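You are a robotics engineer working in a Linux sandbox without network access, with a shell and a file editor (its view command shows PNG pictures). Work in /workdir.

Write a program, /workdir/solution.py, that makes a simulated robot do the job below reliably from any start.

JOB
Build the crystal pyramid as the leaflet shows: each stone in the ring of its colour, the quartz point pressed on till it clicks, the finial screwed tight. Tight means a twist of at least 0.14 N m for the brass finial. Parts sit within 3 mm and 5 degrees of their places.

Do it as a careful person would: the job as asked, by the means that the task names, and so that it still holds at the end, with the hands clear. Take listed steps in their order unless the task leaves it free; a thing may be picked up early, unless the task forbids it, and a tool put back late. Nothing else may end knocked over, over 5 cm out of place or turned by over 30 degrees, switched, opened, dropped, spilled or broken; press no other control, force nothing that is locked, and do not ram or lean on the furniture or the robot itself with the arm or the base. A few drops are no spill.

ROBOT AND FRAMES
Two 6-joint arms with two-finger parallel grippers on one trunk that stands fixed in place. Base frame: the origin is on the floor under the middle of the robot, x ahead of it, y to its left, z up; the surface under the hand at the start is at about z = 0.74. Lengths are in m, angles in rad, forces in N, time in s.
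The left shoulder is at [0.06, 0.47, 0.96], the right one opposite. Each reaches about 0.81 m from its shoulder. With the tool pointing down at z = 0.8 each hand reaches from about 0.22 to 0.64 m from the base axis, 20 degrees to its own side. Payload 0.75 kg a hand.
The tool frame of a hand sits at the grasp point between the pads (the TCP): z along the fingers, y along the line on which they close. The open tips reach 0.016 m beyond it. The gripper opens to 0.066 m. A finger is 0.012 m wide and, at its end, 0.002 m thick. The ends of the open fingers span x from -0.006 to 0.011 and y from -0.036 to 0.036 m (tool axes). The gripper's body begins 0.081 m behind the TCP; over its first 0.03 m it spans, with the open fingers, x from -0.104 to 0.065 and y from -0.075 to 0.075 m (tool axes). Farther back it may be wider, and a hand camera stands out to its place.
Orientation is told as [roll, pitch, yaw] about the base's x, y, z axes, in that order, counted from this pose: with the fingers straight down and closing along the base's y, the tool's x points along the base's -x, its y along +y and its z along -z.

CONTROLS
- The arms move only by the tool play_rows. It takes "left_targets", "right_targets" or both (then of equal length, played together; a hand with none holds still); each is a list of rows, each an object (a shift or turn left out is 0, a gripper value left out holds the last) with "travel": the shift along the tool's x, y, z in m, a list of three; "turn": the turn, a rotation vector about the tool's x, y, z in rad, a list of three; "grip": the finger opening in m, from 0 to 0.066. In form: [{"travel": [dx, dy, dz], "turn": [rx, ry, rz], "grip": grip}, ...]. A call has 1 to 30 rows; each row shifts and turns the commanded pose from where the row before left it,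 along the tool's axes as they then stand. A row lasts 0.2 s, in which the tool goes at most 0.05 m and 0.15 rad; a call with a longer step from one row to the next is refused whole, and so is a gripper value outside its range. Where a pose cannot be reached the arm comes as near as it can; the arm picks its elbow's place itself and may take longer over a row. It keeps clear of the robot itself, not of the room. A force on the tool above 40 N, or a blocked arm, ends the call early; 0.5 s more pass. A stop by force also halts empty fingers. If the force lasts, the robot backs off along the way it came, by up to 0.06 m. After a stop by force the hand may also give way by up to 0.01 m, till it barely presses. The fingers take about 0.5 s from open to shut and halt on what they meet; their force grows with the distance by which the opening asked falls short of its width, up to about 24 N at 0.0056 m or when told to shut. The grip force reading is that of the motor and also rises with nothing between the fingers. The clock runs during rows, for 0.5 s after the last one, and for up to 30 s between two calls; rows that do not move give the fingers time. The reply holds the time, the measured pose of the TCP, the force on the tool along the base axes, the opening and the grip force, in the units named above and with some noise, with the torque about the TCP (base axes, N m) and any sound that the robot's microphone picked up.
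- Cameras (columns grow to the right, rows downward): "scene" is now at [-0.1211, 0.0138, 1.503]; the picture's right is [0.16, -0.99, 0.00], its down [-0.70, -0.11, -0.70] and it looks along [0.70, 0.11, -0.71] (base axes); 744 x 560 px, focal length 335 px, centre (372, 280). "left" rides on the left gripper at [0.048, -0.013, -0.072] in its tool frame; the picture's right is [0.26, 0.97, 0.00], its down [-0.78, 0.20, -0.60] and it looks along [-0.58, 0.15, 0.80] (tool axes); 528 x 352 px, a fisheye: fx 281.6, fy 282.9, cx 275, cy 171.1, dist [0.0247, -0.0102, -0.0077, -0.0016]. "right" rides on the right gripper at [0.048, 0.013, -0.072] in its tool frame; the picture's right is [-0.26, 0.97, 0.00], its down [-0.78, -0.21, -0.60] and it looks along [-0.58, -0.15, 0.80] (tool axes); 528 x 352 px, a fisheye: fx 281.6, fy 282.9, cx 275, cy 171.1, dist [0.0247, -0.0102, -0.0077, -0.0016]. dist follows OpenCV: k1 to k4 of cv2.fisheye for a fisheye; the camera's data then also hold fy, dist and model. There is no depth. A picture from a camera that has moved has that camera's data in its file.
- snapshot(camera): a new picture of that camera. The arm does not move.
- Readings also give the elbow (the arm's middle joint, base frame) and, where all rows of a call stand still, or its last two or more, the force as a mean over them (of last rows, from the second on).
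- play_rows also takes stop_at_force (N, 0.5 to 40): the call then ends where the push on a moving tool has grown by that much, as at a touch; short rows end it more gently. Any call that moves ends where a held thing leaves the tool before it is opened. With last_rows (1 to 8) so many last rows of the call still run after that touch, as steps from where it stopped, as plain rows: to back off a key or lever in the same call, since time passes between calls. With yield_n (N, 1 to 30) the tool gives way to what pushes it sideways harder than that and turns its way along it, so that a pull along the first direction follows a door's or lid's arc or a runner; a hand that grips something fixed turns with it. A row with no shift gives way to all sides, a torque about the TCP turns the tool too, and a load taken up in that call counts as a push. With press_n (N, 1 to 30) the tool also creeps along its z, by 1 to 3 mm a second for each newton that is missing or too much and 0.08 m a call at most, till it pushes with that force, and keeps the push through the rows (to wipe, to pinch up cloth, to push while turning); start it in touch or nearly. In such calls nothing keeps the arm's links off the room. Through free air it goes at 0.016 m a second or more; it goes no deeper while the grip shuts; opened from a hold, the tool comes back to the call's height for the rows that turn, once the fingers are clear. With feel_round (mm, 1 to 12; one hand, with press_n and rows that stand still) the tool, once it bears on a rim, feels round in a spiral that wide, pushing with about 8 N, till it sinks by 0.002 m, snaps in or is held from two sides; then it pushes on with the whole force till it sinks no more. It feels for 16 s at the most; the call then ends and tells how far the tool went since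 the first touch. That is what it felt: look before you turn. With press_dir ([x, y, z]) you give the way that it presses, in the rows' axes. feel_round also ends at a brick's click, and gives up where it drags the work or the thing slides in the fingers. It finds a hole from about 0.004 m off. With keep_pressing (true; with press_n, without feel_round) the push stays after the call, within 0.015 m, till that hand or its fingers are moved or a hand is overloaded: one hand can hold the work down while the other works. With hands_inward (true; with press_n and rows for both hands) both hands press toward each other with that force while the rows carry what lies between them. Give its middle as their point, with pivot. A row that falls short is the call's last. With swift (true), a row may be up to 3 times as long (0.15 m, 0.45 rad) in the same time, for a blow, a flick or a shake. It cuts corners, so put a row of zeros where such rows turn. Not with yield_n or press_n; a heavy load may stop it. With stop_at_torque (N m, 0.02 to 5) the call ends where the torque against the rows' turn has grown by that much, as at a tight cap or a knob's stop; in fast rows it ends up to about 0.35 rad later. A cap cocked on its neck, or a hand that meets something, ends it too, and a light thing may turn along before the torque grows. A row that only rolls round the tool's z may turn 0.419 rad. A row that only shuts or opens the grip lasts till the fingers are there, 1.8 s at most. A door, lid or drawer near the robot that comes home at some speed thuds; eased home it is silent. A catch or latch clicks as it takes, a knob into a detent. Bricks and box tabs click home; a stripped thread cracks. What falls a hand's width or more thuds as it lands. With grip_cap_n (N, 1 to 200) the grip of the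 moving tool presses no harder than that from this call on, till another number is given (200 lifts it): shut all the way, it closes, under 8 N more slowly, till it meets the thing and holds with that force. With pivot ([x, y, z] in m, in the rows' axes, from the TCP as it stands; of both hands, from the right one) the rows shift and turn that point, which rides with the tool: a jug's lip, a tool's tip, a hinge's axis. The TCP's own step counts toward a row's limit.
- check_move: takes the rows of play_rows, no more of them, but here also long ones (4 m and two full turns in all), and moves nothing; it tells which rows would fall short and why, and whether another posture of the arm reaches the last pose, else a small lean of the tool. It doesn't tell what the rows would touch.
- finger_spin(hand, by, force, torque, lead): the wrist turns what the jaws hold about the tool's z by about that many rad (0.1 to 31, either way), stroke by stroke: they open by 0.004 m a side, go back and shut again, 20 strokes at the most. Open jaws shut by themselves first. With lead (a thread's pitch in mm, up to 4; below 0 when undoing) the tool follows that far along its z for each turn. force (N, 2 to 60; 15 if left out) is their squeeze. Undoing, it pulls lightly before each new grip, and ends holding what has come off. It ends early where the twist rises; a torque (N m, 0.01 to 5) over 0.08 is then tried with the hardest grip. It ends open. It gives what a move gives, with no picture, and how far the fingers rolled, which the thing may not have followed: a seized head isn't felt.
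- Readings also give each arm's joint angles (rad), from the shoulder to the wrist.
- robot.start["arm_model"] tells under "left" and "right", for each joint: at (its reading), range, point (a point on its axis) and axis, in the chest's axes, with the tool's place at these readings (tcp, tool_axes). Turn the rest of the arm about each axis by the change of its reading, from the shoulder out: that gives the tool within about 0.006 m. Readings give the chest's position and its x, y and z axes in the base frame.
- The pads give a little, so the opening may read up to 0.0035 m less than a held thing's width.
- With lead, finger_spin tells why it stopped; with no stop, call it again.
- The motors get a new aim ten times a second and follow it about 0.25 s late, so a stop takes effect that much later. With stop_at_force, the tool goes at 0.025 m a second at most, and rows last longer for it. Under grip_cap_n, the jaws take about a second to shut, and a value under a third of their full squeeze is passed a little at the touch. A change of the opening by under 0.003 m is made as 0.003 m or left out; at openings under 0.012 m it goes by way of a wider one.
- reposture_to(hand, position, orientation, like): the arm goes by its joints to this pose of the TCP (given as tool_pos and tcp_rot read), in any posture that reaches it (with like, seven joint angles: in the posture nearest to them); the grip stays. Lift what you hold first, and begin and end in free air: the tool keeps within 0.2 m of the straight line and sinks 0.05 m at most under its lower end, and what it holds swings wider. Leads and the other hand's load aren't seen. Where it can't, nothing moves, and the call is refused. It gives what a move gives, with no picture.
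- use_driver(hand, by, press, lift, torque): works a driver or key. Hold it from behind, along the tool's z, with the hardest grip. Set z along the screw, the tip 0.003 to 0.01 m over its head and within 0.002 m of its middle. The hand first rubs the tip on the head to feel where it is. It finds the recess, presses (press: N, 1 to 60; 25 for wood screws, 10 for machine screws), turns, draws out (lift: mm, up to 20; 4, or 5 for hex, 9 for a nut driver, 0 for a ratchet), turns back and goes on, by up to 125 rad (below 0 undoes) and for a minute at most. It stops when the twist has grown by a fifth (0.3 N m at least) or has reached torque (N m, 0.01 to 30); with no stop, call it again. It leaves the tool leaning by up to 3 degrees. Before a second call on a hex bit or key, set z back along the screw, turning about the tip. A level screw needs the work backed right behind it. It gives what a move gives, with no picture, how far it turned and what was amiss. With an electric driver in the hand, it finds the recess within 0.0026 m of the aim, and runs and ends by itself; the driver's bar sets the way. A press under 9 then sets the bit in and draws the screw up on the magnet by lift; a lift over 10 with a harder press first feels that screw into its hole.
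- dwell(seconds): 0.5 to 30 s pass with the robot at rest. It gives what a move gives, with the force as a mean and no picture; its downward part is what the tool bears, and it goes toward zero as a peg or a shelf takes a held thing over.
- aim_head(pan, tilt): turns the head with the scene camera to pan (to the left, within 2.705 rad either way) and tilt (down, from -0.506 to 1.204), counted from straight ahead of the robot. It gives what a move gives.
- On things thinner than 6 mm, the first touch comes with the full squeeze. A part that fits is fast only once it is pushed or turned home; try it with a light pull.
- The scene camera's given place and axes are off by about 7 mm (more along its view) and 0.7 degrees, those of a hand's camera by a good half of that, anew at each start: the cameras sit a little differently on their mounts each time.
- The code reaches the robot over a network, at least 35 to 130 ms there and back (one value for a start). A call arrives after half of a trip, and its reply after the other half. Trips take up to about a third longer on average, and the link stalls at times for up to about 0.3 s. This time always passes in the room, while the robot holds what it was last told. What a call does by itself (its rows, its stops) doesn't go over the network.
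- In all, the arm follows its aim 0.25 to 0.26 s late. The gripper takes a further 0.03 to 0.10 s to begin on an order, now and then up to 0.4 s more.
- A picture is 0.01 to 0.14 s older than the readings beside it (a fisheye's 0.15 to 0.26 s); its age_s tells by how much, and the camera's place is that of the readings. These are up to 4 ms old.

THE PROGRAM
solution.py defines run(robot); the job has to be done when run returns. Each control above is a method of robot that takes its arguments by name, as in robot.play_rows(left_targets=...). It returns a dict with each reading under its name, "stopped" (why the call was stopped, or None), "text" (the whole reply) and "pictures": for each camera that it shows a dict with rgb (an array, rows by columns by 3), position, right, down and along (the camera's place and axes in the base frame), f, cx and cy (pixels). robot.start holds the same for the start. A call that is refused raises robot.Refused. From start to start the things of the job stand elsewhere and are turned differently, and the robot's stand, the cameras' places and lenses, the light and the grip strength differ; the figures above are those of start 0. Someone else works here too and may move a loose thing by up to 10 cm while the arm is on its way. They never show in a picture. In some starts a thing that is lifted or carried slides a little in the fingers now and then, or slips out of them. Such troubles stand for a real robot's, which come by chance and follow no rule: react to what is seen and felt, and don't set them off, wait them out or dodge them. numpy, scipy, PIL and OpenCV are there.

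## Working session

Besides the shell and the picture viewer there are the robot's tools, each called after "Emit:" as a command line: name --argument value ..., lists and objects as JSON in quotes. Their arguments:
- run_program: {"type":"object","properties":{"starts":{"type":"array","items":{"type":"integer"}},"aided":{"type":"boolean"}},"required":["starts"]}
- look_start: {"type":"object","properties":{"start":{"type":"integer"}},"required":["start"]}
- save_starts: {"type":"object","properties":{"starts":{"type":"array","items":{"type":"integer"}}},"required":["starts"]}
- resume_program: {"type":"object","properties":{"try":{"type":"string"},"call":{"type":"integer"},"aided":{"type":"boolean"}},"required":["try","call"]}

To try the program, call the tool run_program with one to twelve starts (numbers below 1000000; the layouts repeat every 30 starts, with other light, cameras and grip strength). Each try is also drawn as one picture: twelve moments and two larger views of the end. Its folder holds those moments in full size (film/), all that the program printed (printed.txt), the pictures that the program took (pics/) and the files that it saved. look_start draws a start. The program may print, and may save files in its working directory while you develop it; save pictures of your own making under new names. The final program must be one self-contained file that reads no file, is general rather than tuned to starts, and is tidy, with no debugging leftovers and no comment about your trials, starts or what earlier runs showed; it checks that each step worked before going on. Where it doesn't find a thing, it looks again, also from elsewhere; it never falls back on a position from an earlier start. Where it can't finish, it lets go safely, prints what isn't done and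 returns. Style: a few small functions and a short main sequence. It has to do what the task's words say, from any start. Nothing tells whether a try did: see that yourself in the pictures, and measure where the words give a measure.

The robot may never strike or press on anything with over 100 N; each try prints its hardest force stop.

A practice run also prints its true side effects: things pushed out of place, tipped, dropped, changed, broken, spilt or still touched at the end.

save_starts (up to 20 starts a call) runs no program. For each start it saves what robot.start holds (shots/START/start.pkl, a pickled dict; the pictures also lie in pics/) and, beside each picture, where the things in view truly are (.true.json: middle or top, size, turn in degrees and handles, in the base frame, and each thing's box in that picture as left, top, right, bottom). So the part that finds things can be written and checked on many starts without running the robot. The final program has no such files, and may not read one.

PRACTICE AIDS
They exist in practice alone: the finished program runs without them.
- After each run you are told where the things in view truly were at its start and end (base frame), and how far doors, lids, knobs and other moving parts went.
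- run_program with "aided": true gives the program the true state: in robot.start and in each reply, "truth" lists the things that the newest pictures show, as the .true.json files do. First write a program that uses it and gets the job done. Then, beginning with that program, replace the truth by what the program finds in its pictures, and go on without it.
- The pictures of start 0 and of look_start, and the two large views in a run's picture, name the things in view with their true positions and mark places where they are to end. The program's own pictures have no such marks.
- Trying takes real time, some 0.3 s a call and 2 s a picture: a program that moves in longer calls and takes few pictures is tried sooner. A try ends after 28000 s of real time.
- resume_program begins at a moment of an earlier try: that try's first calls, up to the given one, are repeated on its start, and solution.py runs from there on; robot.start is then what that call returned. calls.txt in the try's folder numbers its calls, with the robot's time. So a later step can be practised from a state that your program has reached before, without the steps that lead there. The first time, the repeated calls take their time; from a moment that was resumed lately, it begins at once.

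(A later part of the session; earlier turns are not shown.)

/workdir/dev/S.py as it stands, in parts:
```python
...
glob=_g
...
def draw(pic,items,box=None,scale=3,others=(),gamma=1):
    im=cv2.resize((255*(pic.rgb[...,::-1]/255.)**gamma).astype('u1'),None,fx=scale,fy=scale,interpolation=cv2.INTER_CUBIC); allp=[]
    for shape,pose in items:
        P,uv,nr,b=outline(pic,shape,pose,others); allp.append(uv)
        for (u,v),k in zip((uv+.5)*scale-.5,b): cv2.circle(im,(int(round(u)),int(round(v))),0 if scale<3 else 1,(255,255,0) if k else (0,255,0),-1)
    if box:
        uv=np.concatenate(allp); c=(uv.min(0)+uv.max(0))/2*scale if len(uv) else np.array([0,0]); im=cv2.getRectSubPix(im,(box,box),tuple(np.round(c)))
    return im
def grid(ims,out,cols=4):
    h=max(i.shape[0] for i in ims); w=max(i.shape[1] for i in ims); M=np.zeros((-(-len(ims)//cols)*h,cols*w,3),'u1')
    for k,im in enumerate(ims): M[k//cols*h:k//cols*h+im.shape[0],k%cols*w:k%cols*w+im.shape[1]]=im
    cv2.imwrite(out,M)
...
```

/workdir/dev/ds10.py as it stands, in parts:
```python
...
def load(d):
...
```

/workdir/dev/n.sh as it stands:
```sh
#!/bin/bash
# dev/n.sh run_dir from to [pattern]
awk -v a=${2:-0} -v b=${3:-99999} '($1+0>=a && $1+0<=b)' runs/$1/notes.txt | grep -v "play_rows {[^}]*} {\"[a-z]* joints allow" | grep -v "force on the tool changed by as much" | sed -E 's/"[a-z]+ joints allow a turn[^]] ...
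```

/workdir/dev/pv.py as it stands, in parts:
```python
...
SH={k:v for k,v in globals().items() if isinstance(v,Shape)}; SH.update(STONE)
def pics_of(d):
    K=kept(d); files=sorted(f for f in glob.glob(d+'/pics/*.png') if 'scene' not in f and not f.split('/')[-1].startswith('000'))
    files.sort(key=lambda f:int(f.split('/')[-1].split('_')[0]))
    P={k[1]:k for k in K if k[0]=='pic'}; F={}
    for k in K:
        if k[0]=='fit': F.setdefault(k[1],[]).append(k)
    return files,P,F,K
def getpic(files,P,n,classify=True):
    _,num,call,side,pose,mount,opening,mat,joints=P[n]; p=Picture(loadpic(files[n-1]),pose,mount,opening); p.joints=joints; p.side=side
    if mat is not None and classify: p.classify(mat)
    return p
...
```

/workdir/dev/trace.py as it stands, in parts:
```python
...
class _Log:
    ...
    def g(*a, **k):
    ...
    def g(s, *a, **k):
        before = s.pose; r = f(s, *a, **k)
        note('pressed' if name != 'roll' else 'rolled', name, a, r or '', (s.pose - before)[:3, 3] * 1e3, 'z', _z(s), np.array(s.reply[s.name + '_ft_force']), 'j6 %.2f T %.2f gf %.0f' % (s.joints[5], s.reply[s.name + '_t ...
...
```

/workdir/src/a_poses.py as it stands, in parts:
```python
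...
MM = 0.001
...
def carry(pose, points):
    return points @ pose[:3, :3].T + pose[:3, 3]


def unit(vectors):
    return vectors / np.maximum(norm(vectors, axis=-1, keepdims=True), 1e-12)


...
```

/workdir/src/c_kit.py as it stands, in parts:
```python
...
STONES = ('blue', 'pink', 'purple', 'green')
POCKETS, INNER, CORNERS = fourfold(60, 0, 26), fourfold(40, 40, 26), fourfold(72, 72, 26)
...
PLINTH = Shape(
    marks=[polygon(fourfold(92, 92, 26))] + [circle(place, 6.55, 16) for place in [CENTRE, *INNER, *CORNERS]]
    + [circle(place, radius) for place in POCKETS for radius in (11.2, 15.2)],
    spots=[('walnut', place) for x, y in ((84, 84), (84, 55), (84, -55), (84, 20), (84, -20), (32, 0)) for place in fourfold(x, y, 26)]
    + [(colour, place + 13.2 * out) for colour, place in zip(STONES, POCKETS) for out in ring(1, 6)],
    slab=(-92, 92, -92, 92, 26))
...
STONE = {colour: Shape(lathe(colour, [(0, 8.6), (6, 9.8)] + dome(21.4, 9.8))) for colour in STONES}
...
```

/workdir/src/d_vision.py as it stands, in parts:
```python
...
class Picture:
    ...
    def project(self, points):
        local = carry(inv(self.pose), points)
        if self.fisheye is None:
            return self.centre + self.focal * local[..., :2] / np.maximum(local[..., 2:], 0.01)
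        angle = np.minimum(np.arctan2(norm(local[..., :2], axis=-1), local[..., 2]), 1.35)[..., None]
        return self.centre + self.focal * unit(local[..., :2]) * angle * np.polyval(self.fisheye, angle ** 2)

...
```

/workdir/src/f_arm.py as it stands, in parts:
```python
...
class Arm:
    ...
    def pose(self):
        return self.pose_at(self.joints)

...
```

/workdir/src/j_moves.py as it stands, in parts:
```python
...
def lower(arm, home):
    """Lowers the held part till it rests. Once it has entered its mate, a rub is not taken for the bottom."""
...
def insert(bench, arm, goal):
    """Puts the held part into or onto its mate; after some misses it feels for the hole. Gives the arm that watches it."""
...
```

```bash
cd /workdir && N=90 dev/n.sh 017_start132 325 450 | cut -c1-150 | grep -v PLINTH
```

```text
 325 630 fit #68 TALL_POST q0.83 c0.94 [0. 0. 0.4 0.9 1.5 0. ]
 325 630 fit #68 TALL_POST q0.84 c0.94 [-0.3 -0.2 1.5 -1.6 4.1 -0. ]
 327 632 fit #69 TALL_POST q0.82 c0.94 [-0. 0. 0.4 0.4 3. 0.1]
 327 632 fit #69 TALL_POST q0.83 c0.94 [-0.4 -0.3 1.2 -2.1 3.4 -0. ]
 329 635 touch [-1.1 1.2 -1.9] z 26.51 [-3.3 3.6 1.3]
 330 636 touch MET [-0.8 0.4 13.4] z 18.82 [3.6 -2.3 -1.8]
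 331 638 touch [0.7 0. 10. ] z 15.46 [-2.9 0.9 1. ]
 335 645 fit #70 TALL_POST q0.86 c0.95 [-0.1 -0. 0.1 -3.8 -12.5 0. ]
 335 645 fit #70 TALL_POST q0.87 c0.95 [-0.2 -0.1 0.1 -4.1 -10.9 -0. ]
 335 645 check_seat tall post FITTED [-0.2 -0.1 0.1 -4.1 -10.9 -0. ]
 335 645 fit_part blue stone 
 335 645 seating blue stone ideal plan(3.1 left 30)
 335 645 seating blue stone plan(4.4 left 20)
 335 645 pick left blue stone [2 0 32] [223 178 740]
 340 653 fit #71 blue q0.77 c0.96 [-0.5 0.3 0. -0.1 -0. 0. ]
 343 658 touch [0.2 0.7 -1.1] z 23.98 [-0.5 0. 1.3]
 344 659 touch [-1.5 2. -0.7] z 19.32 [-2.4 2.4 1.6]
 345 660 grip 18.4
 346 662 insert left [419 182 756] 
 351 672 fit #72 blue q0.77 c0.91 [1.1 0. 0.1 -1.6 -22.2 -0.7]
 351 672 fit #72 blue q0.77 c0.92 [2.7 0.1 0.3 -1. -101.9 -0.3]
 353 674 fit #73 blue q0.84 c0.90 [1.3 -0. 0.5 0.1 -26.1 0. ]
 353 674 fit #73 blue q0.88 c0.89 [0.8 0. 0.9 0.3 -1.7 0.1]
 355 677 touch [-1.5 0.8 -1.4] z 26.34 [-1.8 1.7 0.9]
 356 678 touch MET [0.7 -0.1 14.1] z 25.26 [-2.5 3. 3.7]
 356 678 check_landing left 
 357 678 fit #74 blue q0.70 c0.87 [0.8 0.1 0. 8.6 -0.7 -0. ]
 359 680 fit #75 blue q0.82 c0.89 [-0. 0.1 -0.3 -1. -8.8 -0. ]
 359 680 fit #75 blue q0.80 c0.91 [0.9 0.2 -0.7 0.5 -87.1 1.6]
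 361 682 fit #76 blue q0.77 c0.86 [-0.2 -0. 0.1 0.1 7.9 -0.2]
 361 682 fit #76 blue q0.77 c0.86 [-0.2 -0.1 0.8 -0.3 44.8 -0.8]
 363 685 touch [-0.6 -1.5 0.5] z 28.47 [1.7 -0.5 1.5]
 364 686 touch MET [0.4 -0.3 15.1] z 26.53 [0.8 0.7 4.4]
 364 686 check_landing left 
 365 686 fit #77 blue q0.67 c0.86 [-0.5 0.2 0. 11.1 -3.2 0. ]
 367 689 fit #78 blue q0.83 c0.89 [0.1 0.1 0.4 -0.9 -9.2 -0.1]
 367 689 fit #78 blue q0.87 c0.91 [1. 0.1 -0.2 0.3 -106.7 2.4]
 369 691 fit #79 blue q0.83 c0.89 [0. 0. 0.3 0.2 2.7 0.1]
 369 691 fit #79 blue q0.82 c0.89 [0.3 -0. -0. -0.4 -9.6 -0. ]
 371 694 touch [-1.8 -0.2 -0.8] z 26.94 [-1.1 1.5 1.5]
 372 695 touch MET [0.5 -0.2 14.2] z 25.38 [0.8 -0.5 2.8]
 372 695 check_landing left 
 373 695 fit #80 blue q0.62 c0.83 [0.1 0.3 0. 6.1 1.7 0. ]
 375 697 fit #81 blue q0.86 c0.87 [0.4 -0. -0.1 -0.1 -15.9 0.3]
 375 697 fit #81 blue q0.86 c0.86 [0.5 -0. -0.3 0.7 -46. 1.4]
 377 699 fit #82 blue q0.83 c0.89 [-0.5 -0. -0.1 0.4 15.3 -0.2]
 377 699 fit #82 blue q0.88 c0.88 [-1.1 -0.1 0.2 0.4 62.8 -1.7]
 379 702 touch [-0.9 0.3 -0.8] z 27.04 [-3.3 2. 1.9]
 380 703 touch MET [0.7 0.4 13.8] z 25.16 [0.8 0.9 3.3]
 380 703 check_landing left 
 381 703 fit #83 blue q0.70 c0.86 [1.9 0. 0. -3.8 -2.8 -0. ]
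 383 705 fit #84 blue q0.83 c0.92 [-1.5 0.1 -0.4 1.2 23.5 0.4]
 383 705 fit #84 blue q0.82 c0.92 [-2.5 -0. -0.7 0.4 45.5 -1. ]
 385 707 fit #85 blue q0.79 c0.87 [-1.4 0.1 -0.2 1.2 22.6 0.6]
 385 707 fit #85 blue q0.82 c0.89 [-1.6 -0.1 0.2 1.1 90.2 -2. ]
 387 710 touch [-1.2 0.9 -1.3] z 26.63 [-1.3 0.6 1.3]
 388 712 touch MET [0.6 0.2 14.9] z 26.36 [-0.8 -0.2 3.2]
 388 712 check_landing left 
 389 712 fit #86 blue q0.68 c0.83 [-0.2 0. -0. 6.1 2.5 -0. ]
 391 714 fit #87 blue q0.87 c0.91 [-0.3 -0.1 -0.1 0.2 7.1 -0.3]
 391 714 fit #87 blue q0.86 c0.88 [-1.4 -0.1 -0.4 -0.2 75.1 -2.5]
 393 716 fit #88 blue q0.80 c0.93 [-0.4 -0.1 -0.2 0.3 10.4 -0.4]
 393 716 fit #88 blue q0.85 c0.92 [-1.2 -0.1 -0.1 0.5 57.5 -1.8]
 395 718 touch [1.3 -0.3 1.1] z 29.02 [-1.1 1.2 0.9]
 396 719 touch MET [0.6 -0.3 14.4] z 25.83 [-0.9 -0.2 0.6]
 396 719 check_landing left 
 397 719 fit #89 blue q0.71 c0.84 [0.1 0.2 -0. 4.4 5.9 0. ]
 398 722 TROUBLE the blue stone does not go home
 398 722 put_aside left 
```

```bash
cd /workdir && python3 dev/pv.py 017_start132 73 74 77 80 s=2 c=2
```

```text
(no output)
```

View /tmp/v.png

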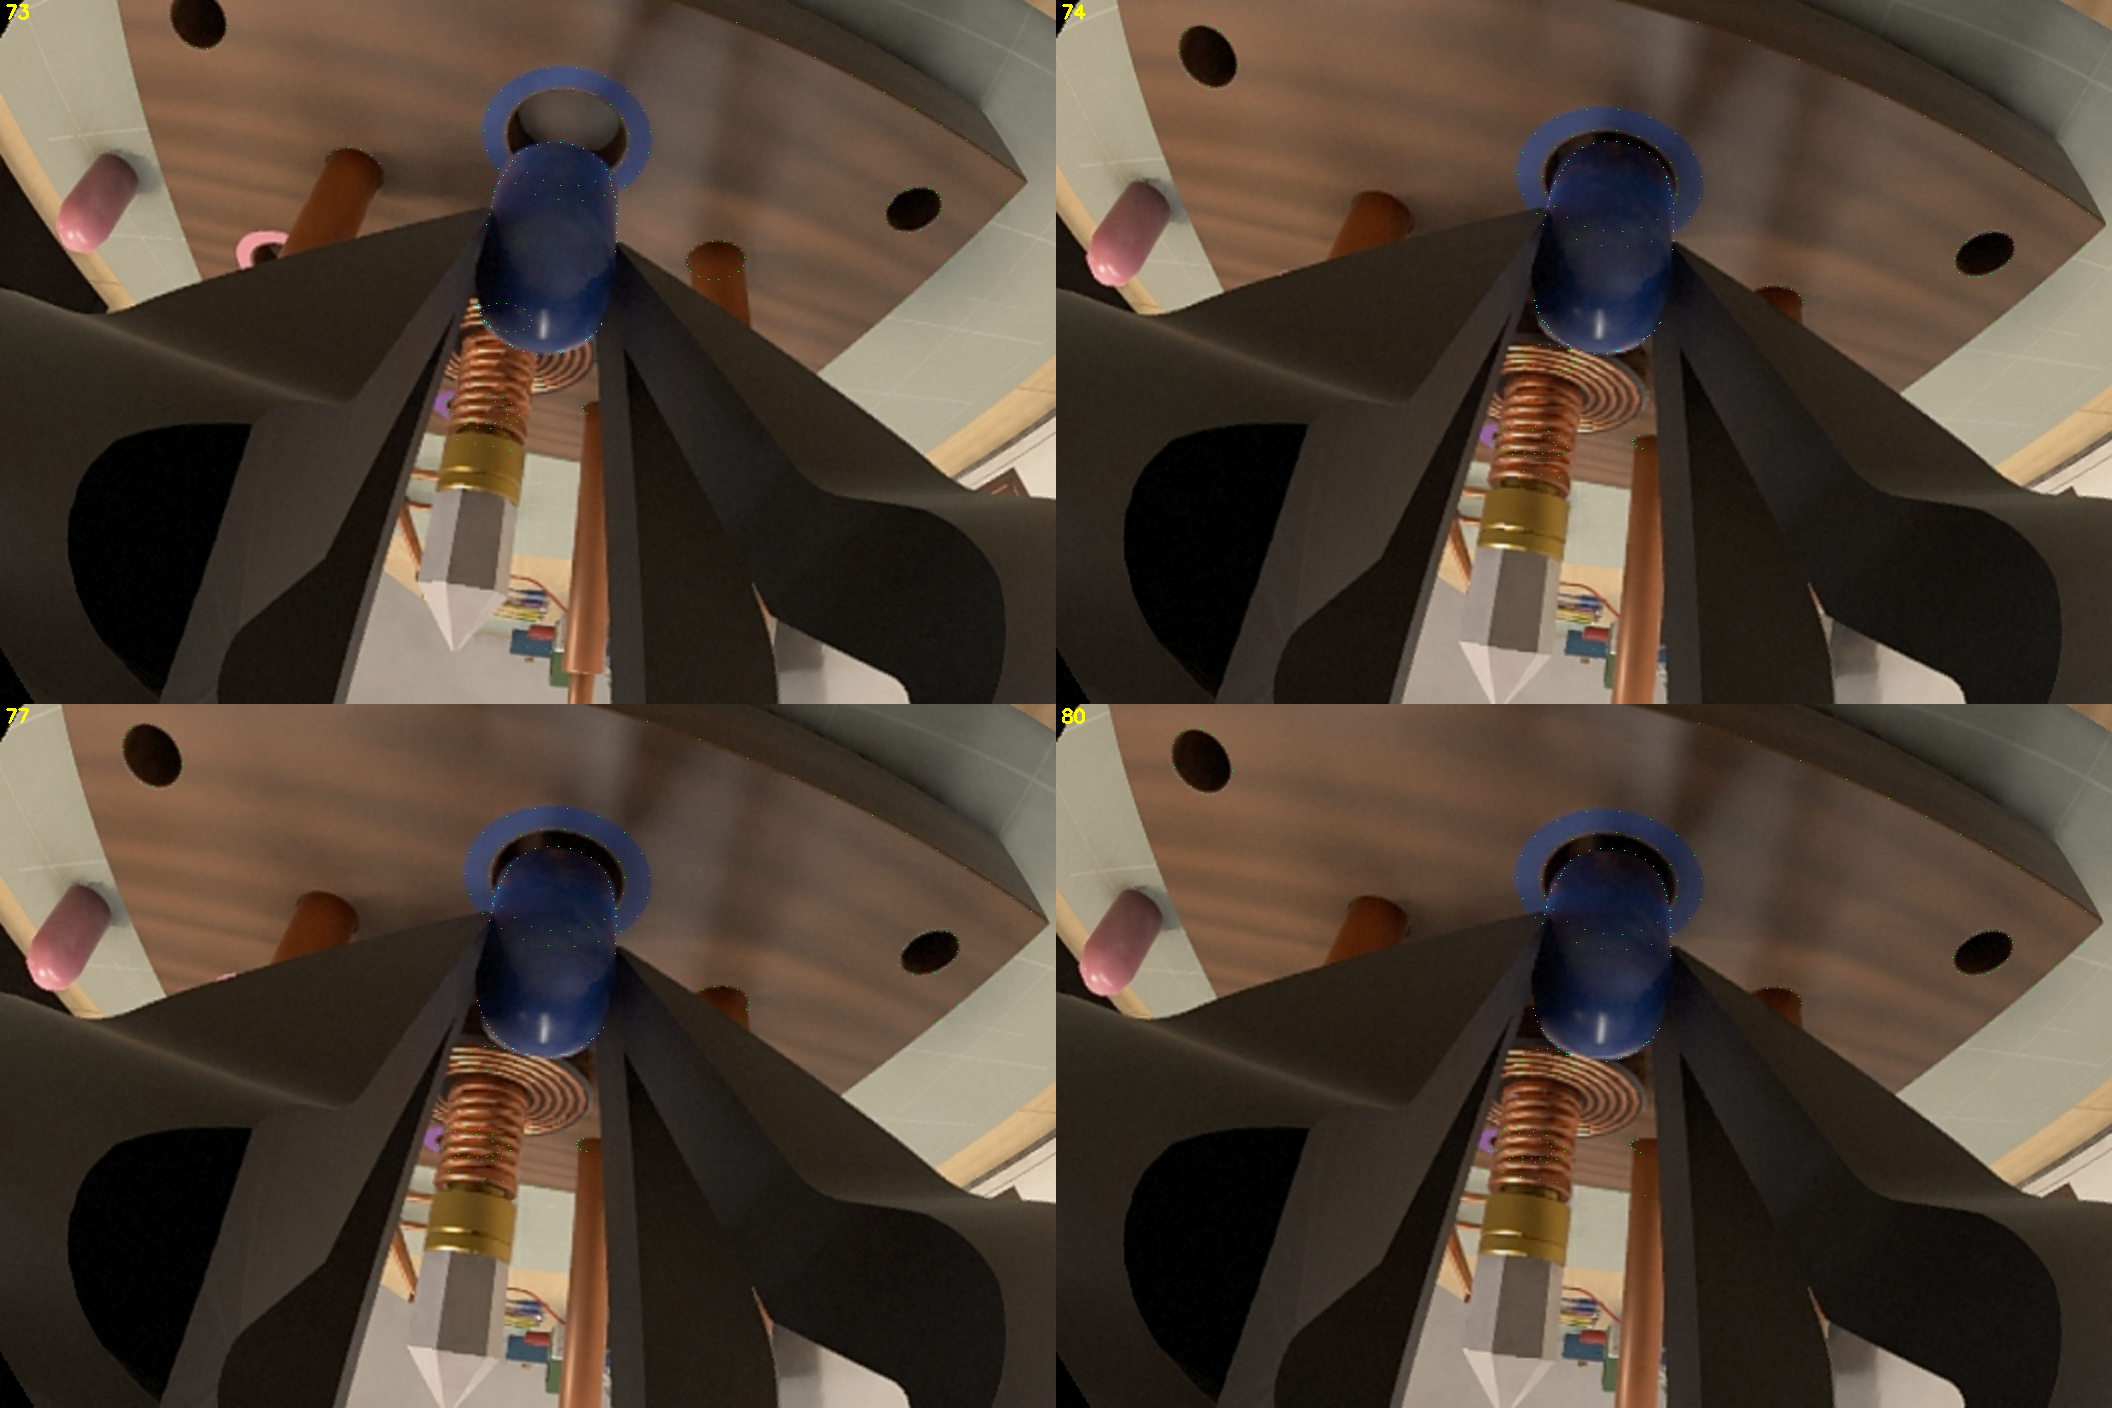

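```bash
cd /workdir && cat > /tmp/a.py <<'E'
import sys; sys.path.insert(0,'/workdir/dev')
from pv import *
ims=[]
for run in ('017_start132','017_start123','017_start135'):
    d='/workdir/runs/'+run; files,P,F,K=pics_of(d)
    c=0
    for n in sorted(F):
        for f in F[n]:
            if f[2] in STONE and f[8][0]==0.01 and f[5]>0.6 and n>28:
                p=getpic(files,P,n,False); p.pose=f[6]
                print(run,n,f[2],f[5],norm(p.pose[:3,3]-f[4][:3,3]))
                ims.append(draw(p,[(SH[f[2]],f[4])],440,5,gamma=0.7)); c+=1; break
        if c>=4: break
grid(ims,'/tmp/v.png',4)
E
python3 /tmp/a.py; python3 - <<'E'
import json,glob
f=sorted(glob.glob('/workdir/shots/*/pics/*scene.true.json'))[:3]
for x in f:
    j=json.load(open(x)); j=j if isinstance(j,list) else j.get('things',j)
    for t in j:
        if 'stone' in str(t).lower() or 'quartz' in str(t).lower(): print(t)
E
```

```text
017_start132 71 blue 0.7711864406779662 0.13074087132805318
017_start132 91 blue 0.8682170542635659 0.1335598258059383
017_start132 103 blue 0.9259259259259259 0.13926489457217034
017_start132 107 pink 0.8870967741935484 0.13636710454345322
017_start123 29 purple 0.8867924528301887 0.16076824959459404
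017_start123 31 purple 0.9259259259259259 0.16208647256429057
017_start123 68 green 0.9009009009009009 0.20204857144166743
017_start123 69 green 0.9009009009009009 0.18692797724887736
017_start135 29 pink 0.6946564885496184 0.15279124222828702
017_start135 44 pink 0.9188034188034188 0.20389984439605655
017_start135 45 pink 0.9188034188034188 0.18295247288061783
017_start135 46 pink 0.8608695652173913 0.15365245637937558
{'name': 'purple stone', 'centre': [0.698, 0.287, 0.755], 'size': [0.02, 0.02, 0.031], 'yaw': 57.0, 'tilt': 0, 'foot_top_z': [0.74, 0.771], 'box': [327, 254, 333, 264]}
{'name': 'green stone', 'centre': [0.519, 0.069, 0.755], 'size': [0.02, 0.02, 0.031], 'yaw': 62.0, 'tilt': 0, 'foot_top_z': [0.74, 0.771], 'box': [384, 302, 391, 313]}
{'name': 'blue stone', 'centre': [0.213, 0.204, 0.755], 'size': [0.02, 0.02, 0.031], 'yaw': -116.0, 'tilt': 0, 'foot_top_z': [0.74, 0.771], 'box': [307, 394, 317, 401]}
{'name': 'pink stone', 'centre': [0.255, 0.377, 0.755], 'size': [0.02, 0.02, 0.031], 'yaw': 172.0, 'tilt': 0, 'foot_top_z': [0.74, 0.771], 'box': [244, 366, 254, 379]}
{'name': 'purple stone', 'centre': [0.306, 0.049, 0.755], 'size': [0.02, 0.02, 0.031], 'yaw': -135.0, 'tilt': 0, 'foot_top_z': [0.74, 0.771], 'box': [308, 351, 316, 362]}
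{'name': 'green stone', 'centre': [0.61, -0.184, 0.755], 'size': [0.02, 0.02, 0.031], 'yaw': 7.0, 'tilt': 0, 'foot_top_z': [0.74, 0.771]}
{'name': 'blue stone', 'centre': [0.38, 0.099, 0.755], 'size': [0.02, 0.02, 0.031], 'yaw': -74.0, 'tilt': 0, 'foot_top_z': [0.74, 0.771], 'box': [288, 331, 297, 342]}
{'name': 'pink stone', 'centre': [0.477, 0.267, 0.755], 'size': [0.02, 0.02, 0.031], 'yaw': 166.0, 'tilt': 0, 'foot_top_z': [0.74, 0.771], 'box': [230, 314, 239, 324]}
{'name': 'purple stone', 'centre': [0.324, -0.032, 0.755], 'size': [0.02, 0.02, 0.031], 'yaw': -27.0, 'tilt': 0, 'foot_top_z': [0.74, 0.771], 'box': [383, 288, 390, 298]}
{'name': 'green stone', 'centre': [0.34, 0.11, 0.755], 'size': [0.02, 0.02, 0.031], 'yaw': 21.0, 'tilt': 0, 'foot_top_z': [0.74, 0.771], 'box': [335, 283, 342, 293]}
{'name': 'blue stone', 'centre': [0.332, 0.331, 0.755], 'size': [0.02, 0.02, 0.031], 'yaw': 93.0, 'tilt': 0, 'foot_top_z': [0.74, 0.771], 'box': [259, 284, 268, 294]}
{'name': 'pink stone', 'centre': [0.412, 0.307, 0.755], 'size': [0.02, 0.02, 0.031], 'yaw': 129.0, 'tilt': 0, 'foot_top_z': [0.74, 0.771], 'box': [273, 262, 281, 272]}
```

View /tmp/v.png

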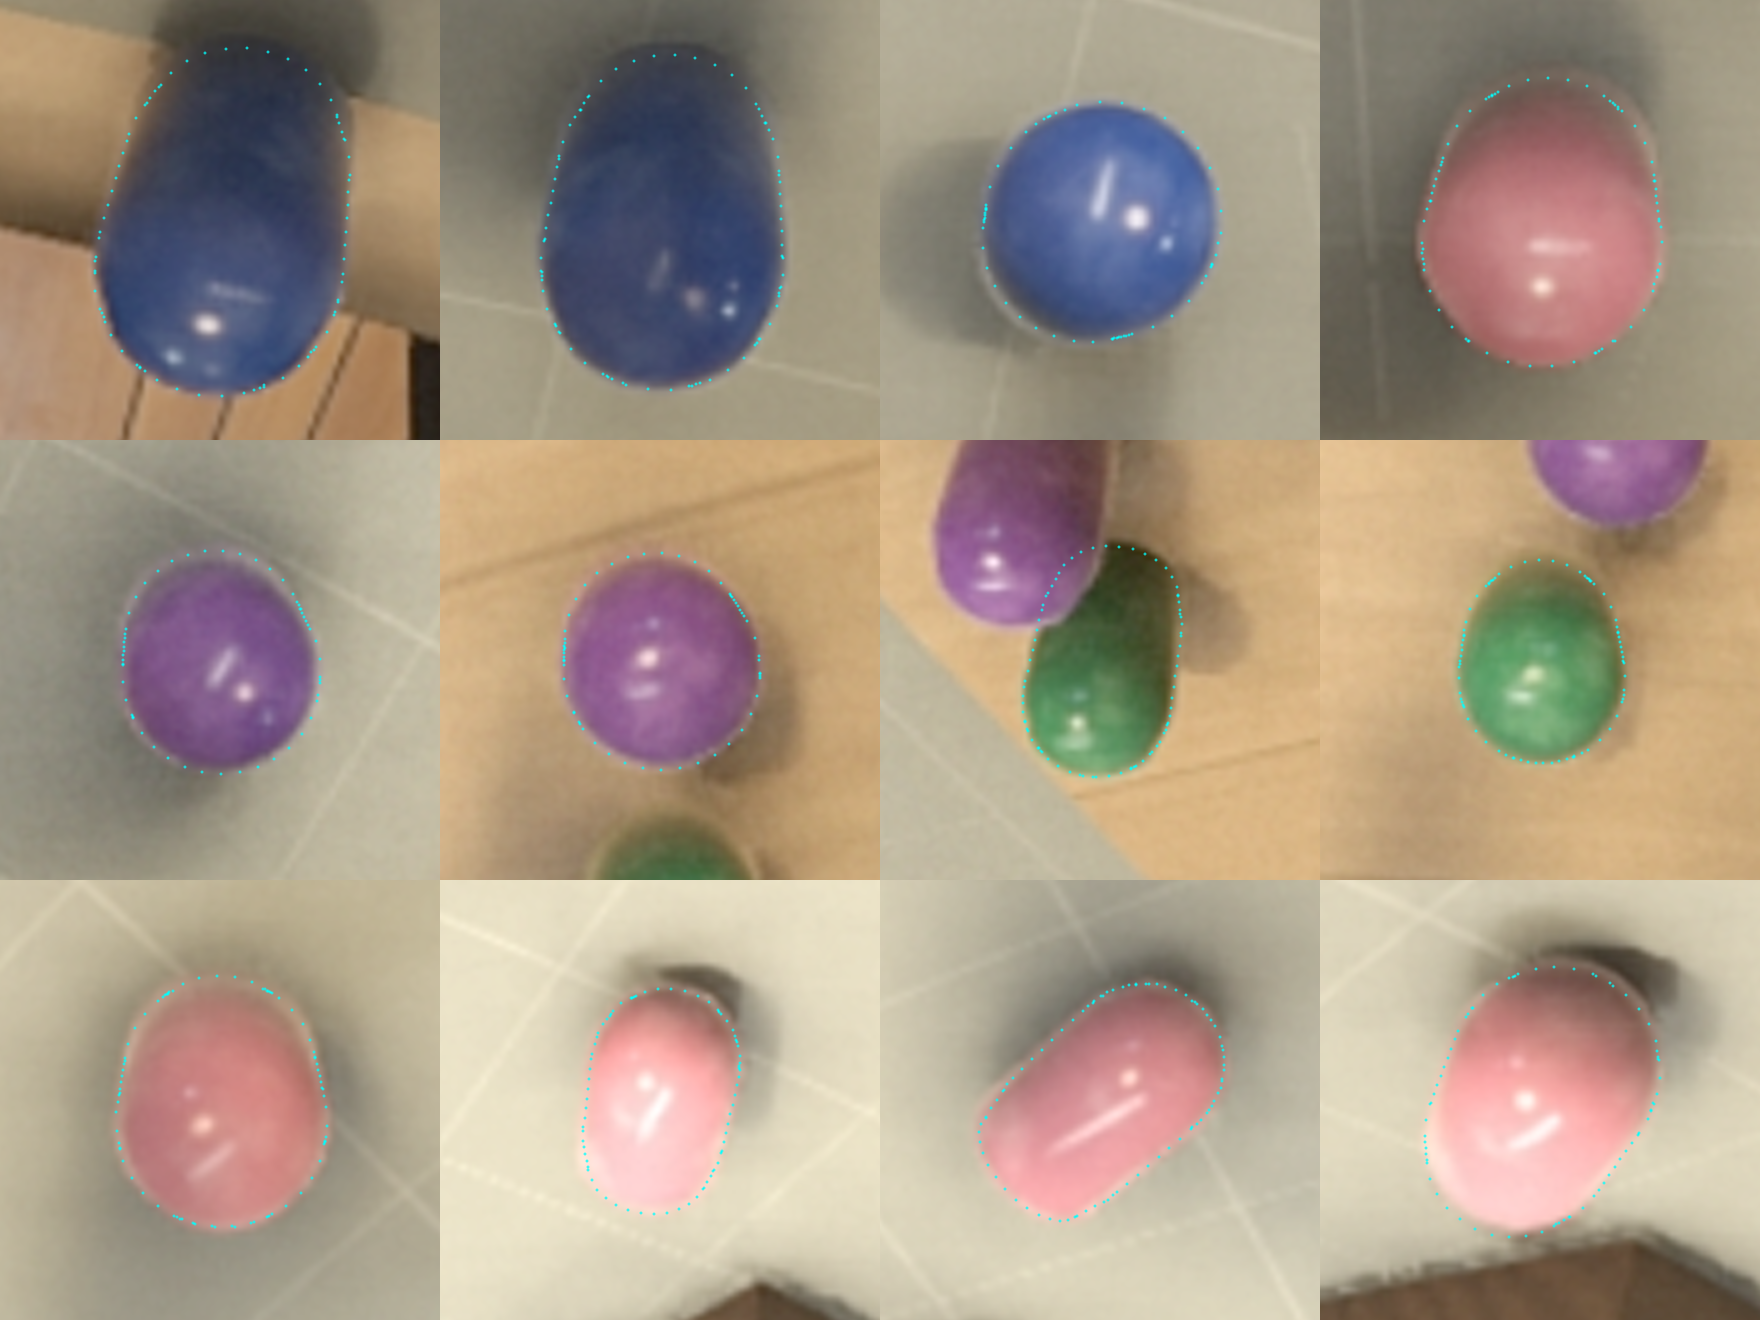

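```bash
cd /workdir && cat > /tmp/a.py <<'E'
import sys; sys.path.insert(0,'/workdir/dev')
from pv import *
ims=[]
for d in sorted(glob.glob('/workdir/runs/017_start*')):
    files,P,F,K=pics_of(d)
    for n in sorted(F):
        for f in F[n]:
            if f[2] in STONE and abs(f[8][2]-0.0002)<1e-9:
                p=getpic(files,P,n,False); p.pose=f[6]
                pl=[g for g in F[n] if g[2]=='PLINTH'][-1][4]
                pocket=carry(pl,POCKETS[STONES.index(f[2])]*MM); tool=p.pose@inv(p.mount); face=unit(-tool[:3,0]*(1,1,0)); side=np.cross((0,0,1),face)
                o0=f[3][:3,3]-pocket; o=f[4][:3,3]-pocket
                print(d[-3:],n,f[2],'q%.2f'%f[5],'prior far %.1f side %.1f | fit far %.1f side %.1f z %.1f | lean far %.0f side %.0f  tilt %.0f'%(o0@face*1e3,o0@side*1e3,o@face*1e3,o@side*1e3,o[2]*1e3,f[4][:3,2]@face*1e3,f[4][:3,2]@side*1e3,np.degrees(np.arcsin(-tool[2,0]))))
                im=draw(p,[(SH[f[2]],f[4]),(PLINTH,pl)],None,3,gamma=0.6); c=(p.project(f[4][:3,3]+(0,0,0.007))+.5)*3
                im=cv2.getRectSubPix(im,(330,400),tuple(c.round())); cv2.putText(im,d[-3:]+' %d'%n,(5,18),0,0.6,(0,255,255),2); ims.append(im)
grid(ims[:24],'/tmp/v.png',6)
E
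python3 /tmp/a.py
```

```text
123 102 pink q0.77 prior far -2.2 side 0.0 | fit far -2.8 side -0.3 z -0.0 | lean far 6 side 3  tilt 30
123 105 pink q0.78 prior far 0.6 side 0.2 | fit far 3.2 side 0.5 z 0.1 | lean far 5 side 3  tilt 31
123 108 pink q0.76 prior far -1.5 side 0.1 | fit far -3.1 side -0.2 z -0.1 | lean far 0 side 5  tilt 32
123 111 pink q0.78 prior far 1.2 side 1.1 | fit far 3.4 side 1.5 z 0.1 | lean far 11 side 4  tilt 32
123 133 purple q0.64 prior far 0.7 side 0.2 | fit far -2.2 side -0.2 z -0.1 | lean far -12 side -11  tilt 37
123 136 purple q0.65 prior far 0.8 side -1.3 | fit far 1.0 side -1.1 z 0.0 | lean far -6 side 4  tilt 36
123 139 purple q0.52 prior far 1.1 side -1.3 | fit far 0.6 side -1.3 z -0.0 | lean far -10 side -2  tilt 35
123 142 purple q0.66 prior far 0.2 side -0.9 | fit far 0.4 side -0.8 z -0.0 | lean far -8 side -0  tilt 34
123 145 purple q0.70 prior far 1.1 side -1.3 | fit far 1.5 side -1.3 z -0.0 | lean far -5 side -9  tilt 33
128 103 blue q0.67 prior far 1.2 side 0.7 | fit far -0.9 side 0.2 z -0.0 | lean far 1 side -0  tilt -0
130 100 blue q0.80 prior far 2.3 side -2.1 | fit far 1.6 side -2.3 z -0.0 | lean far -3 side 10  tilt 3
130 115 green q0.71 prior far 2.0 side 1.1 | fit far 0.6 side 0.4 z -0.0 | lean far -21 side 8  tilt 6
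131 92 pink q0.76 prior far 1.0 side 1.0 | fit far 1.7 side 0.7 z 0.1 | lean far 2 side 3  tilt 32
131 95 pink q0.79 prior far 1.4 side 0.4 | fit far 1.6 side 0.2 z 0.0 | lean far -7 side 7  tilt 33
131 98 pink q0.80 prior far 2.8 side -1.1 | fit far 3.1 side -1.3 z 0.0 | lean far -6 side 10  tilt 34
131 105 purple q0.61 prior far -0.5 side -0.6 | fit far -0.9 side -0.3 z -0.0 | lean far -3 side -9  tilt 1
132 74 blue q0.70 prior far 0.0 side 0.8 | fit far -0.8 side 0.7 z 0.0 | lean far -2 side 8  tilt 22
132 77 blue q0.67 prior far 0.2 side 0.3 | fit far 0.7 side 0.2 z 0.0 | lean far -2 side 8  tilt 22
132 80 blue q0.62 prior far 0.5 side 0.7 | fit far 0.4 side 0.3 z 0.0 | lean far -7 side 6  tilt 22
132 83 blue q0.70 prior far -0.4 side 0.6 | fit far -2.2 side 0.6 z 0.0 | lean far -1 side -3  tilt 21
132 86 blue q0.68 prior far 0.1 side 0.5 | fit far 0.3 side 0.4 z -0.0 | lean far -9 side 11  tilt 20
132 89 blue q0.71 prior far 0.2 side 0.6 | fit far 0.1 side 0.3 z -0.0 | lean far -12 side 4  tilt 19
132 114 purple q0.88 prior far -0.1 side -0.7 | fit far -0.9 side -1.0 z -0.0 | lean far -13 side 8  tilt 3
134 99 purple q0.75 prior far -1.2 side -1.5 | fit far -1.6 side -1.4 z 0.0 | lean far 8 side -4  tilt 21
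135 121 blue q0.77 prior far 1.4 side -0.5 | fit far -0.3 side -0.7 z -0.1 | lean far -15 side 8  tilt 27
135 132 purple q0.71 prior far -0.4 side 0.1 | fit far -2.1 side -0.6 z -0.0 | lean far -8 side -1  tilt 36
135 135 purple q0.63 prior far 0.2 side 0.6 | fit far 0.6 side 0.9 z 0.0 | lean far -4 side -4  tilt 34
135 138 purple q0.67 prior far 0.6 side 0.7 | fit far 0.4 side 0.9 z -0.0 | lean far -15 side 4  tilt 33
138 81 pink q0.77 prior far 1.0 side 0.4 | fit far 2.1 side 0.1 z 0.1 | lean far 4 side 11  tilt 31
138 107 green q0.84 prior far 1.1 side -1.4 | fit far 1.2 side -1.7 z 0.0 | lean far -0 side 16  tilt 2
```

View /tmp/v.png

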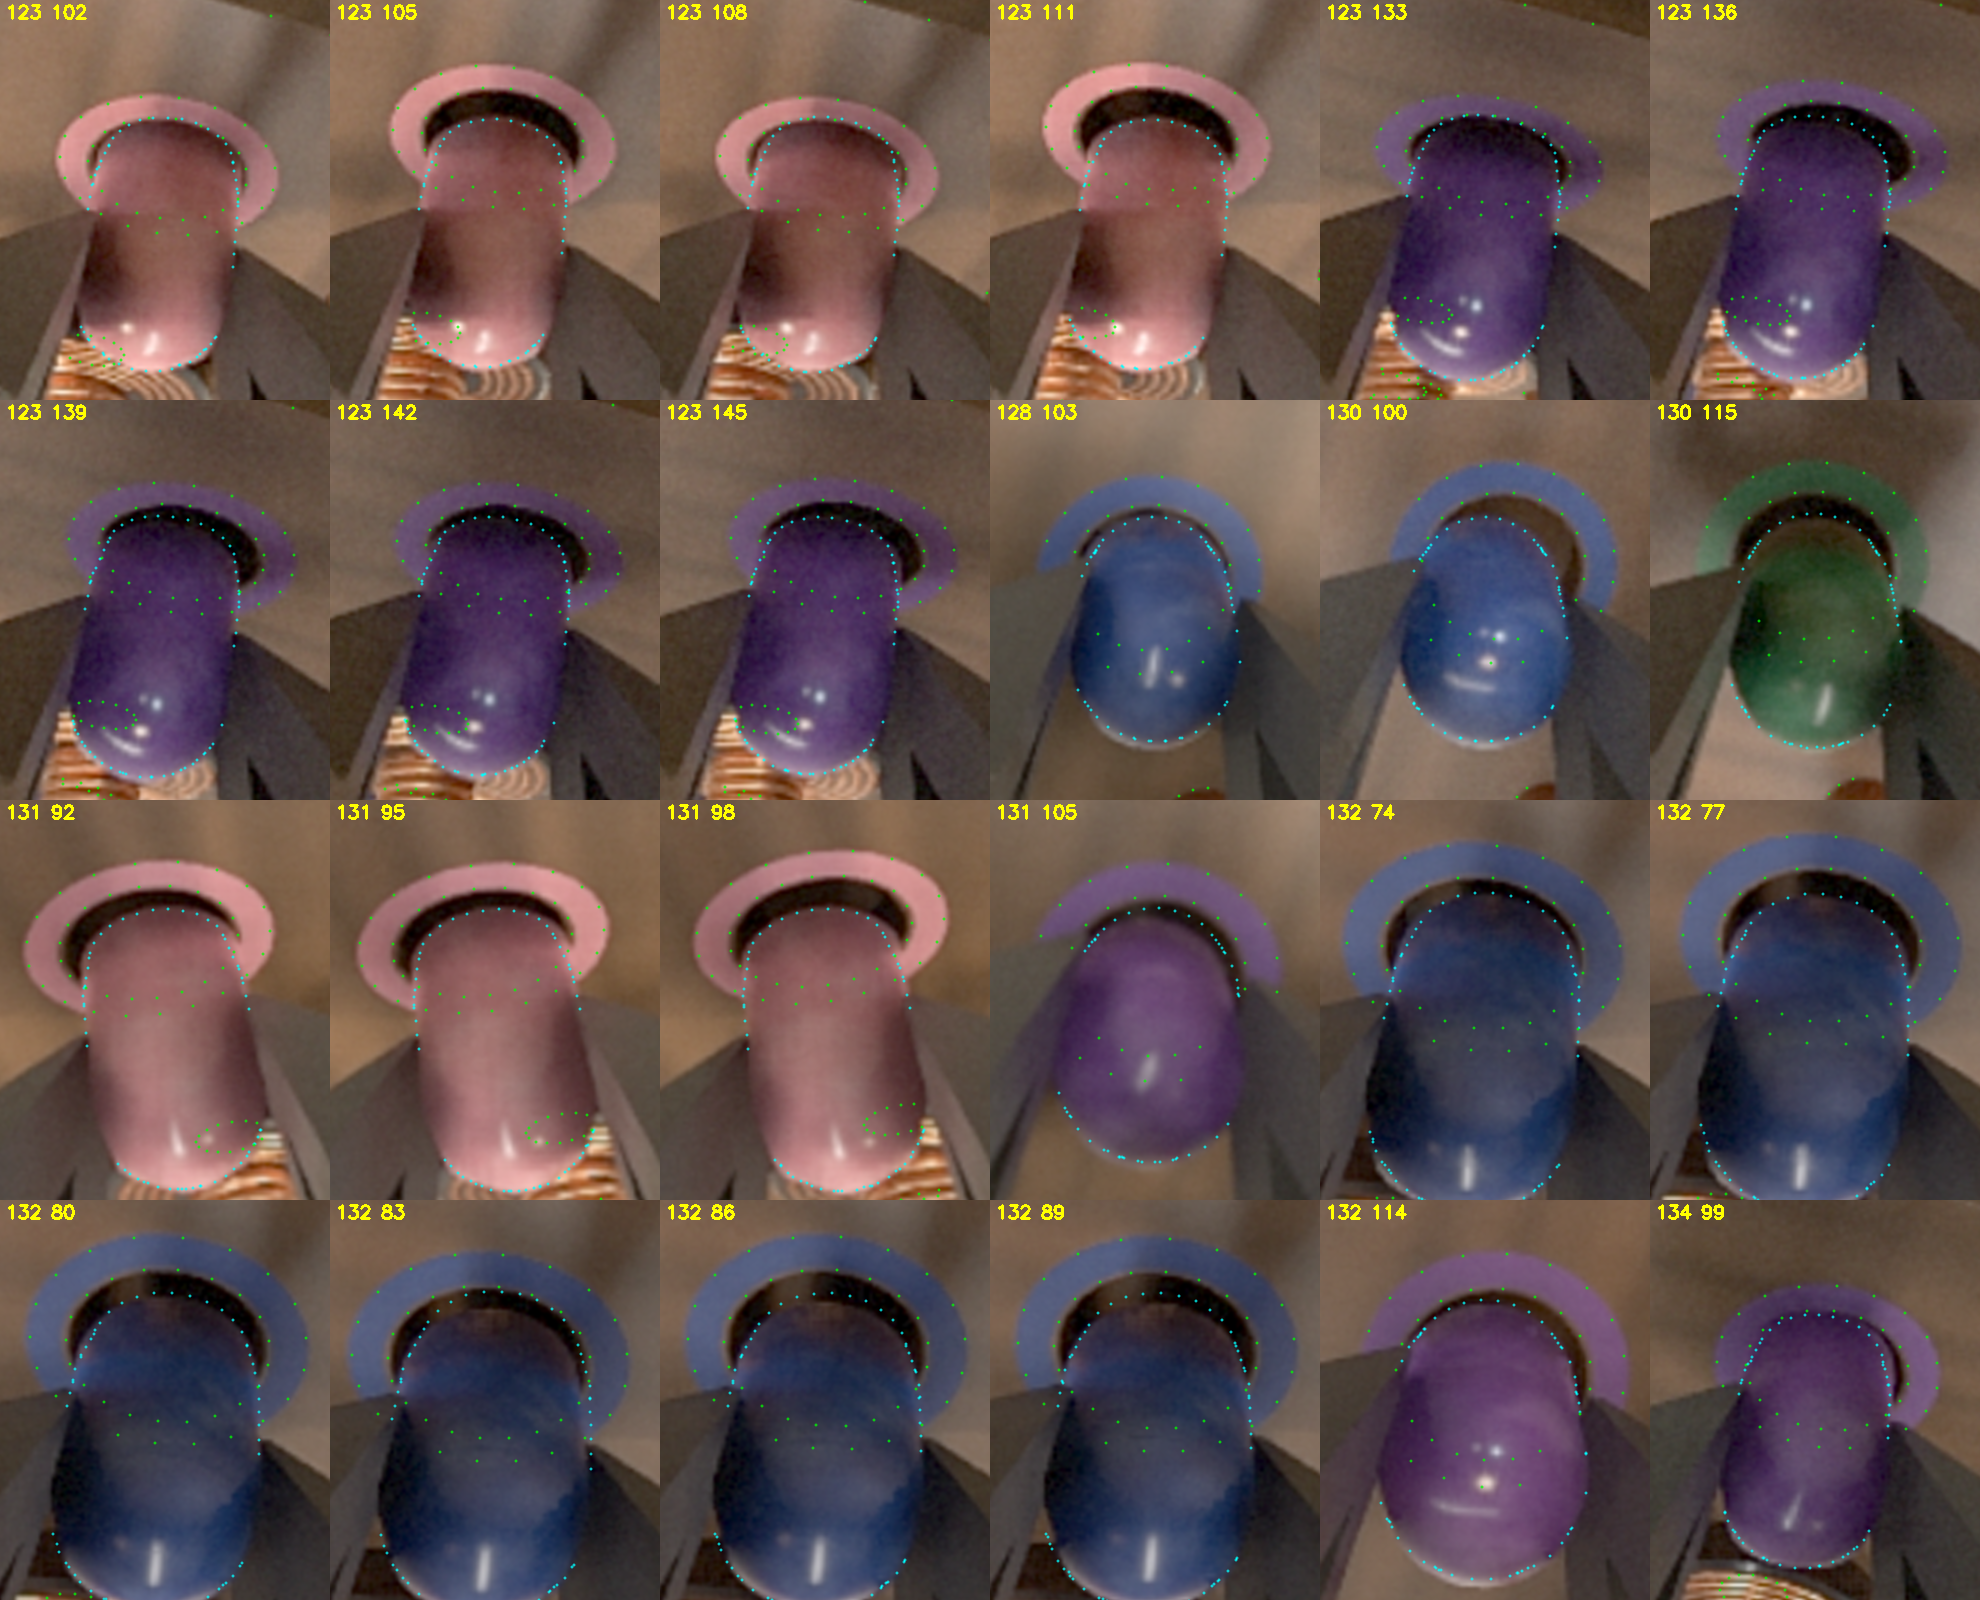

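```bash
cd /workdir && N=60 dev/n.sh 017_start131 478 520 | cut -c1-150 | grep -v PLINTH; grep -n "purple" runs/017_start131/notes.txt | tail -8 | cut -c1-170
```

```text
 483 940 fit #102 purple q0.90 c0.94 [-1. 0.1 -0.8 -0.1 -0.2 -0. ]
 486 945 touch [0.6 0.1 0.2] z 24.4 [0.4 1. 2. ]
 487 946 touch [-1.9 0.2 -1.9] z 17.37 [-1.7 -0.2 0.1]
 488 947 grip 18.1
 489 949 insert left [393 115 756] 
 495 962 fit #103 purple q0.77 c0.87 [-0.2 0.1 0.7 15.9 26.5 -0.1]
 495 962 fit #103 purple q0.73 c0.88 [-0.2 0.2 -0.2 33.4 56.8 0.1]
 497 965 fit #104 purple q0.81 c0.79 [-0.3 0. 0.6 13.6 21.8 -0.2]
 497 965 fit #104 purple q0.83 c0.79 [-0.1 0. -0.5 10.1 15.7 -0. ]
 499 967 touch [1. 1. 0.5] z 28.39 [0.2 -0.1 1.9]
 500 969 touch MET [0.6 -0.3 14. ] z 25.39 [0.5 -0.6 1.5]
 500 969 check_landing left 
 501 969 fit #105 purple q0.61 c0.83 [-0.2 0.4 -0. 2.9 -7.3 0. ]
 503 971 fit #106 purple q0.63 c0.85 [0.1 -0.2 -0.2 0.9 1.4 -0.1]
 503 971 fit #106 purple q0.59 c0.84 [2. -1.2 -1.4 -26.1 -44.5 0.4]
 505 973 fit #107 purple q0.65 c0.89 [-0. -0. -0.2 0.3 -1.5 -0.1]
 505 973 fit #107 purple q0.70 c0.86 [1.5 -1. 0.3 -54.9 -93.4 0.7]
 507 976 touch [-1.1 1.7 -1.5] z 26.45 [-3. 3.5 1.5]
 508 978 touch MET [0.7 -6.5 8.1] z 19.6 [1.5 -0.7 1. ]
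 509 980 touch [0.3 -1.4 7.3] z 18.81 [-1.8 1.8 8.4]
 513 985 fit #108 purple q0.64 c0.97 [-0.5 -0.2 0.1 1.7 0.3 0. ]
 513 985 fit #108 purple q0.60 c0.97 [-0.6 -0.2 0.1 2. 0.3 -0. ]
 513 985 check_seat purple stone FITTED [-0.5 -0.2 0.1 1.7 0.3 0. ]
 513 985 fit_part green stone 
 513 985 seating green stone ideal plan(4.0 left -30)
 513 985 seating green stone plan(4.7 left 0)
 513 985 pick left green stone [-2 -1 32] [505 417 740]
 520 1004 fit #109 green q0.93 c0.90 [-1. 1.3 -0.4 -0.2 0.2 -0.1]
360: 505   973    fit #107 purple q0.65 c0.89 [-0.  -0.  -0.2  0.3 -1.5 -0.1]
361: 505   973    fit #107 purple q0.70 c0.86 [  1.5  -1.    0.3 -54.9 -93.4   0.7]
366: 513   985   fit #108 purple q0.64 c0.97 [-0.5 -0.2  0.1  1.7  0.3  0. ]
367: 513   985   fit #108 purple q0.60 c0.97 [-0.6 -0.2  0.1  2.   0.3 -0. ]
368: 513   985   check_seat purple stone FITTED [-0.5 -0.2  0.1  1.7  0.3  0. ]
519: 671  1255   fit #137 purple q0.32 c0.89 [ 0.6  0.7 -0.6 -5.1  4.3  0. ]
520: 671  1255   fit #137 purple q0.35 c0.95 [ -0.1   3.8   0.1 -29.4  -1.    0. ]
521: 671  1255   check_seat purple stone FITTED [ 0. -0.  0.  0.  0.  0.]
```

```bash
cd /workdir && python3 dev/pv.py 017_start131 107 108 109 135 136 137 s=1.6 c=2 g=0.7
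```

```text
(no output)
```

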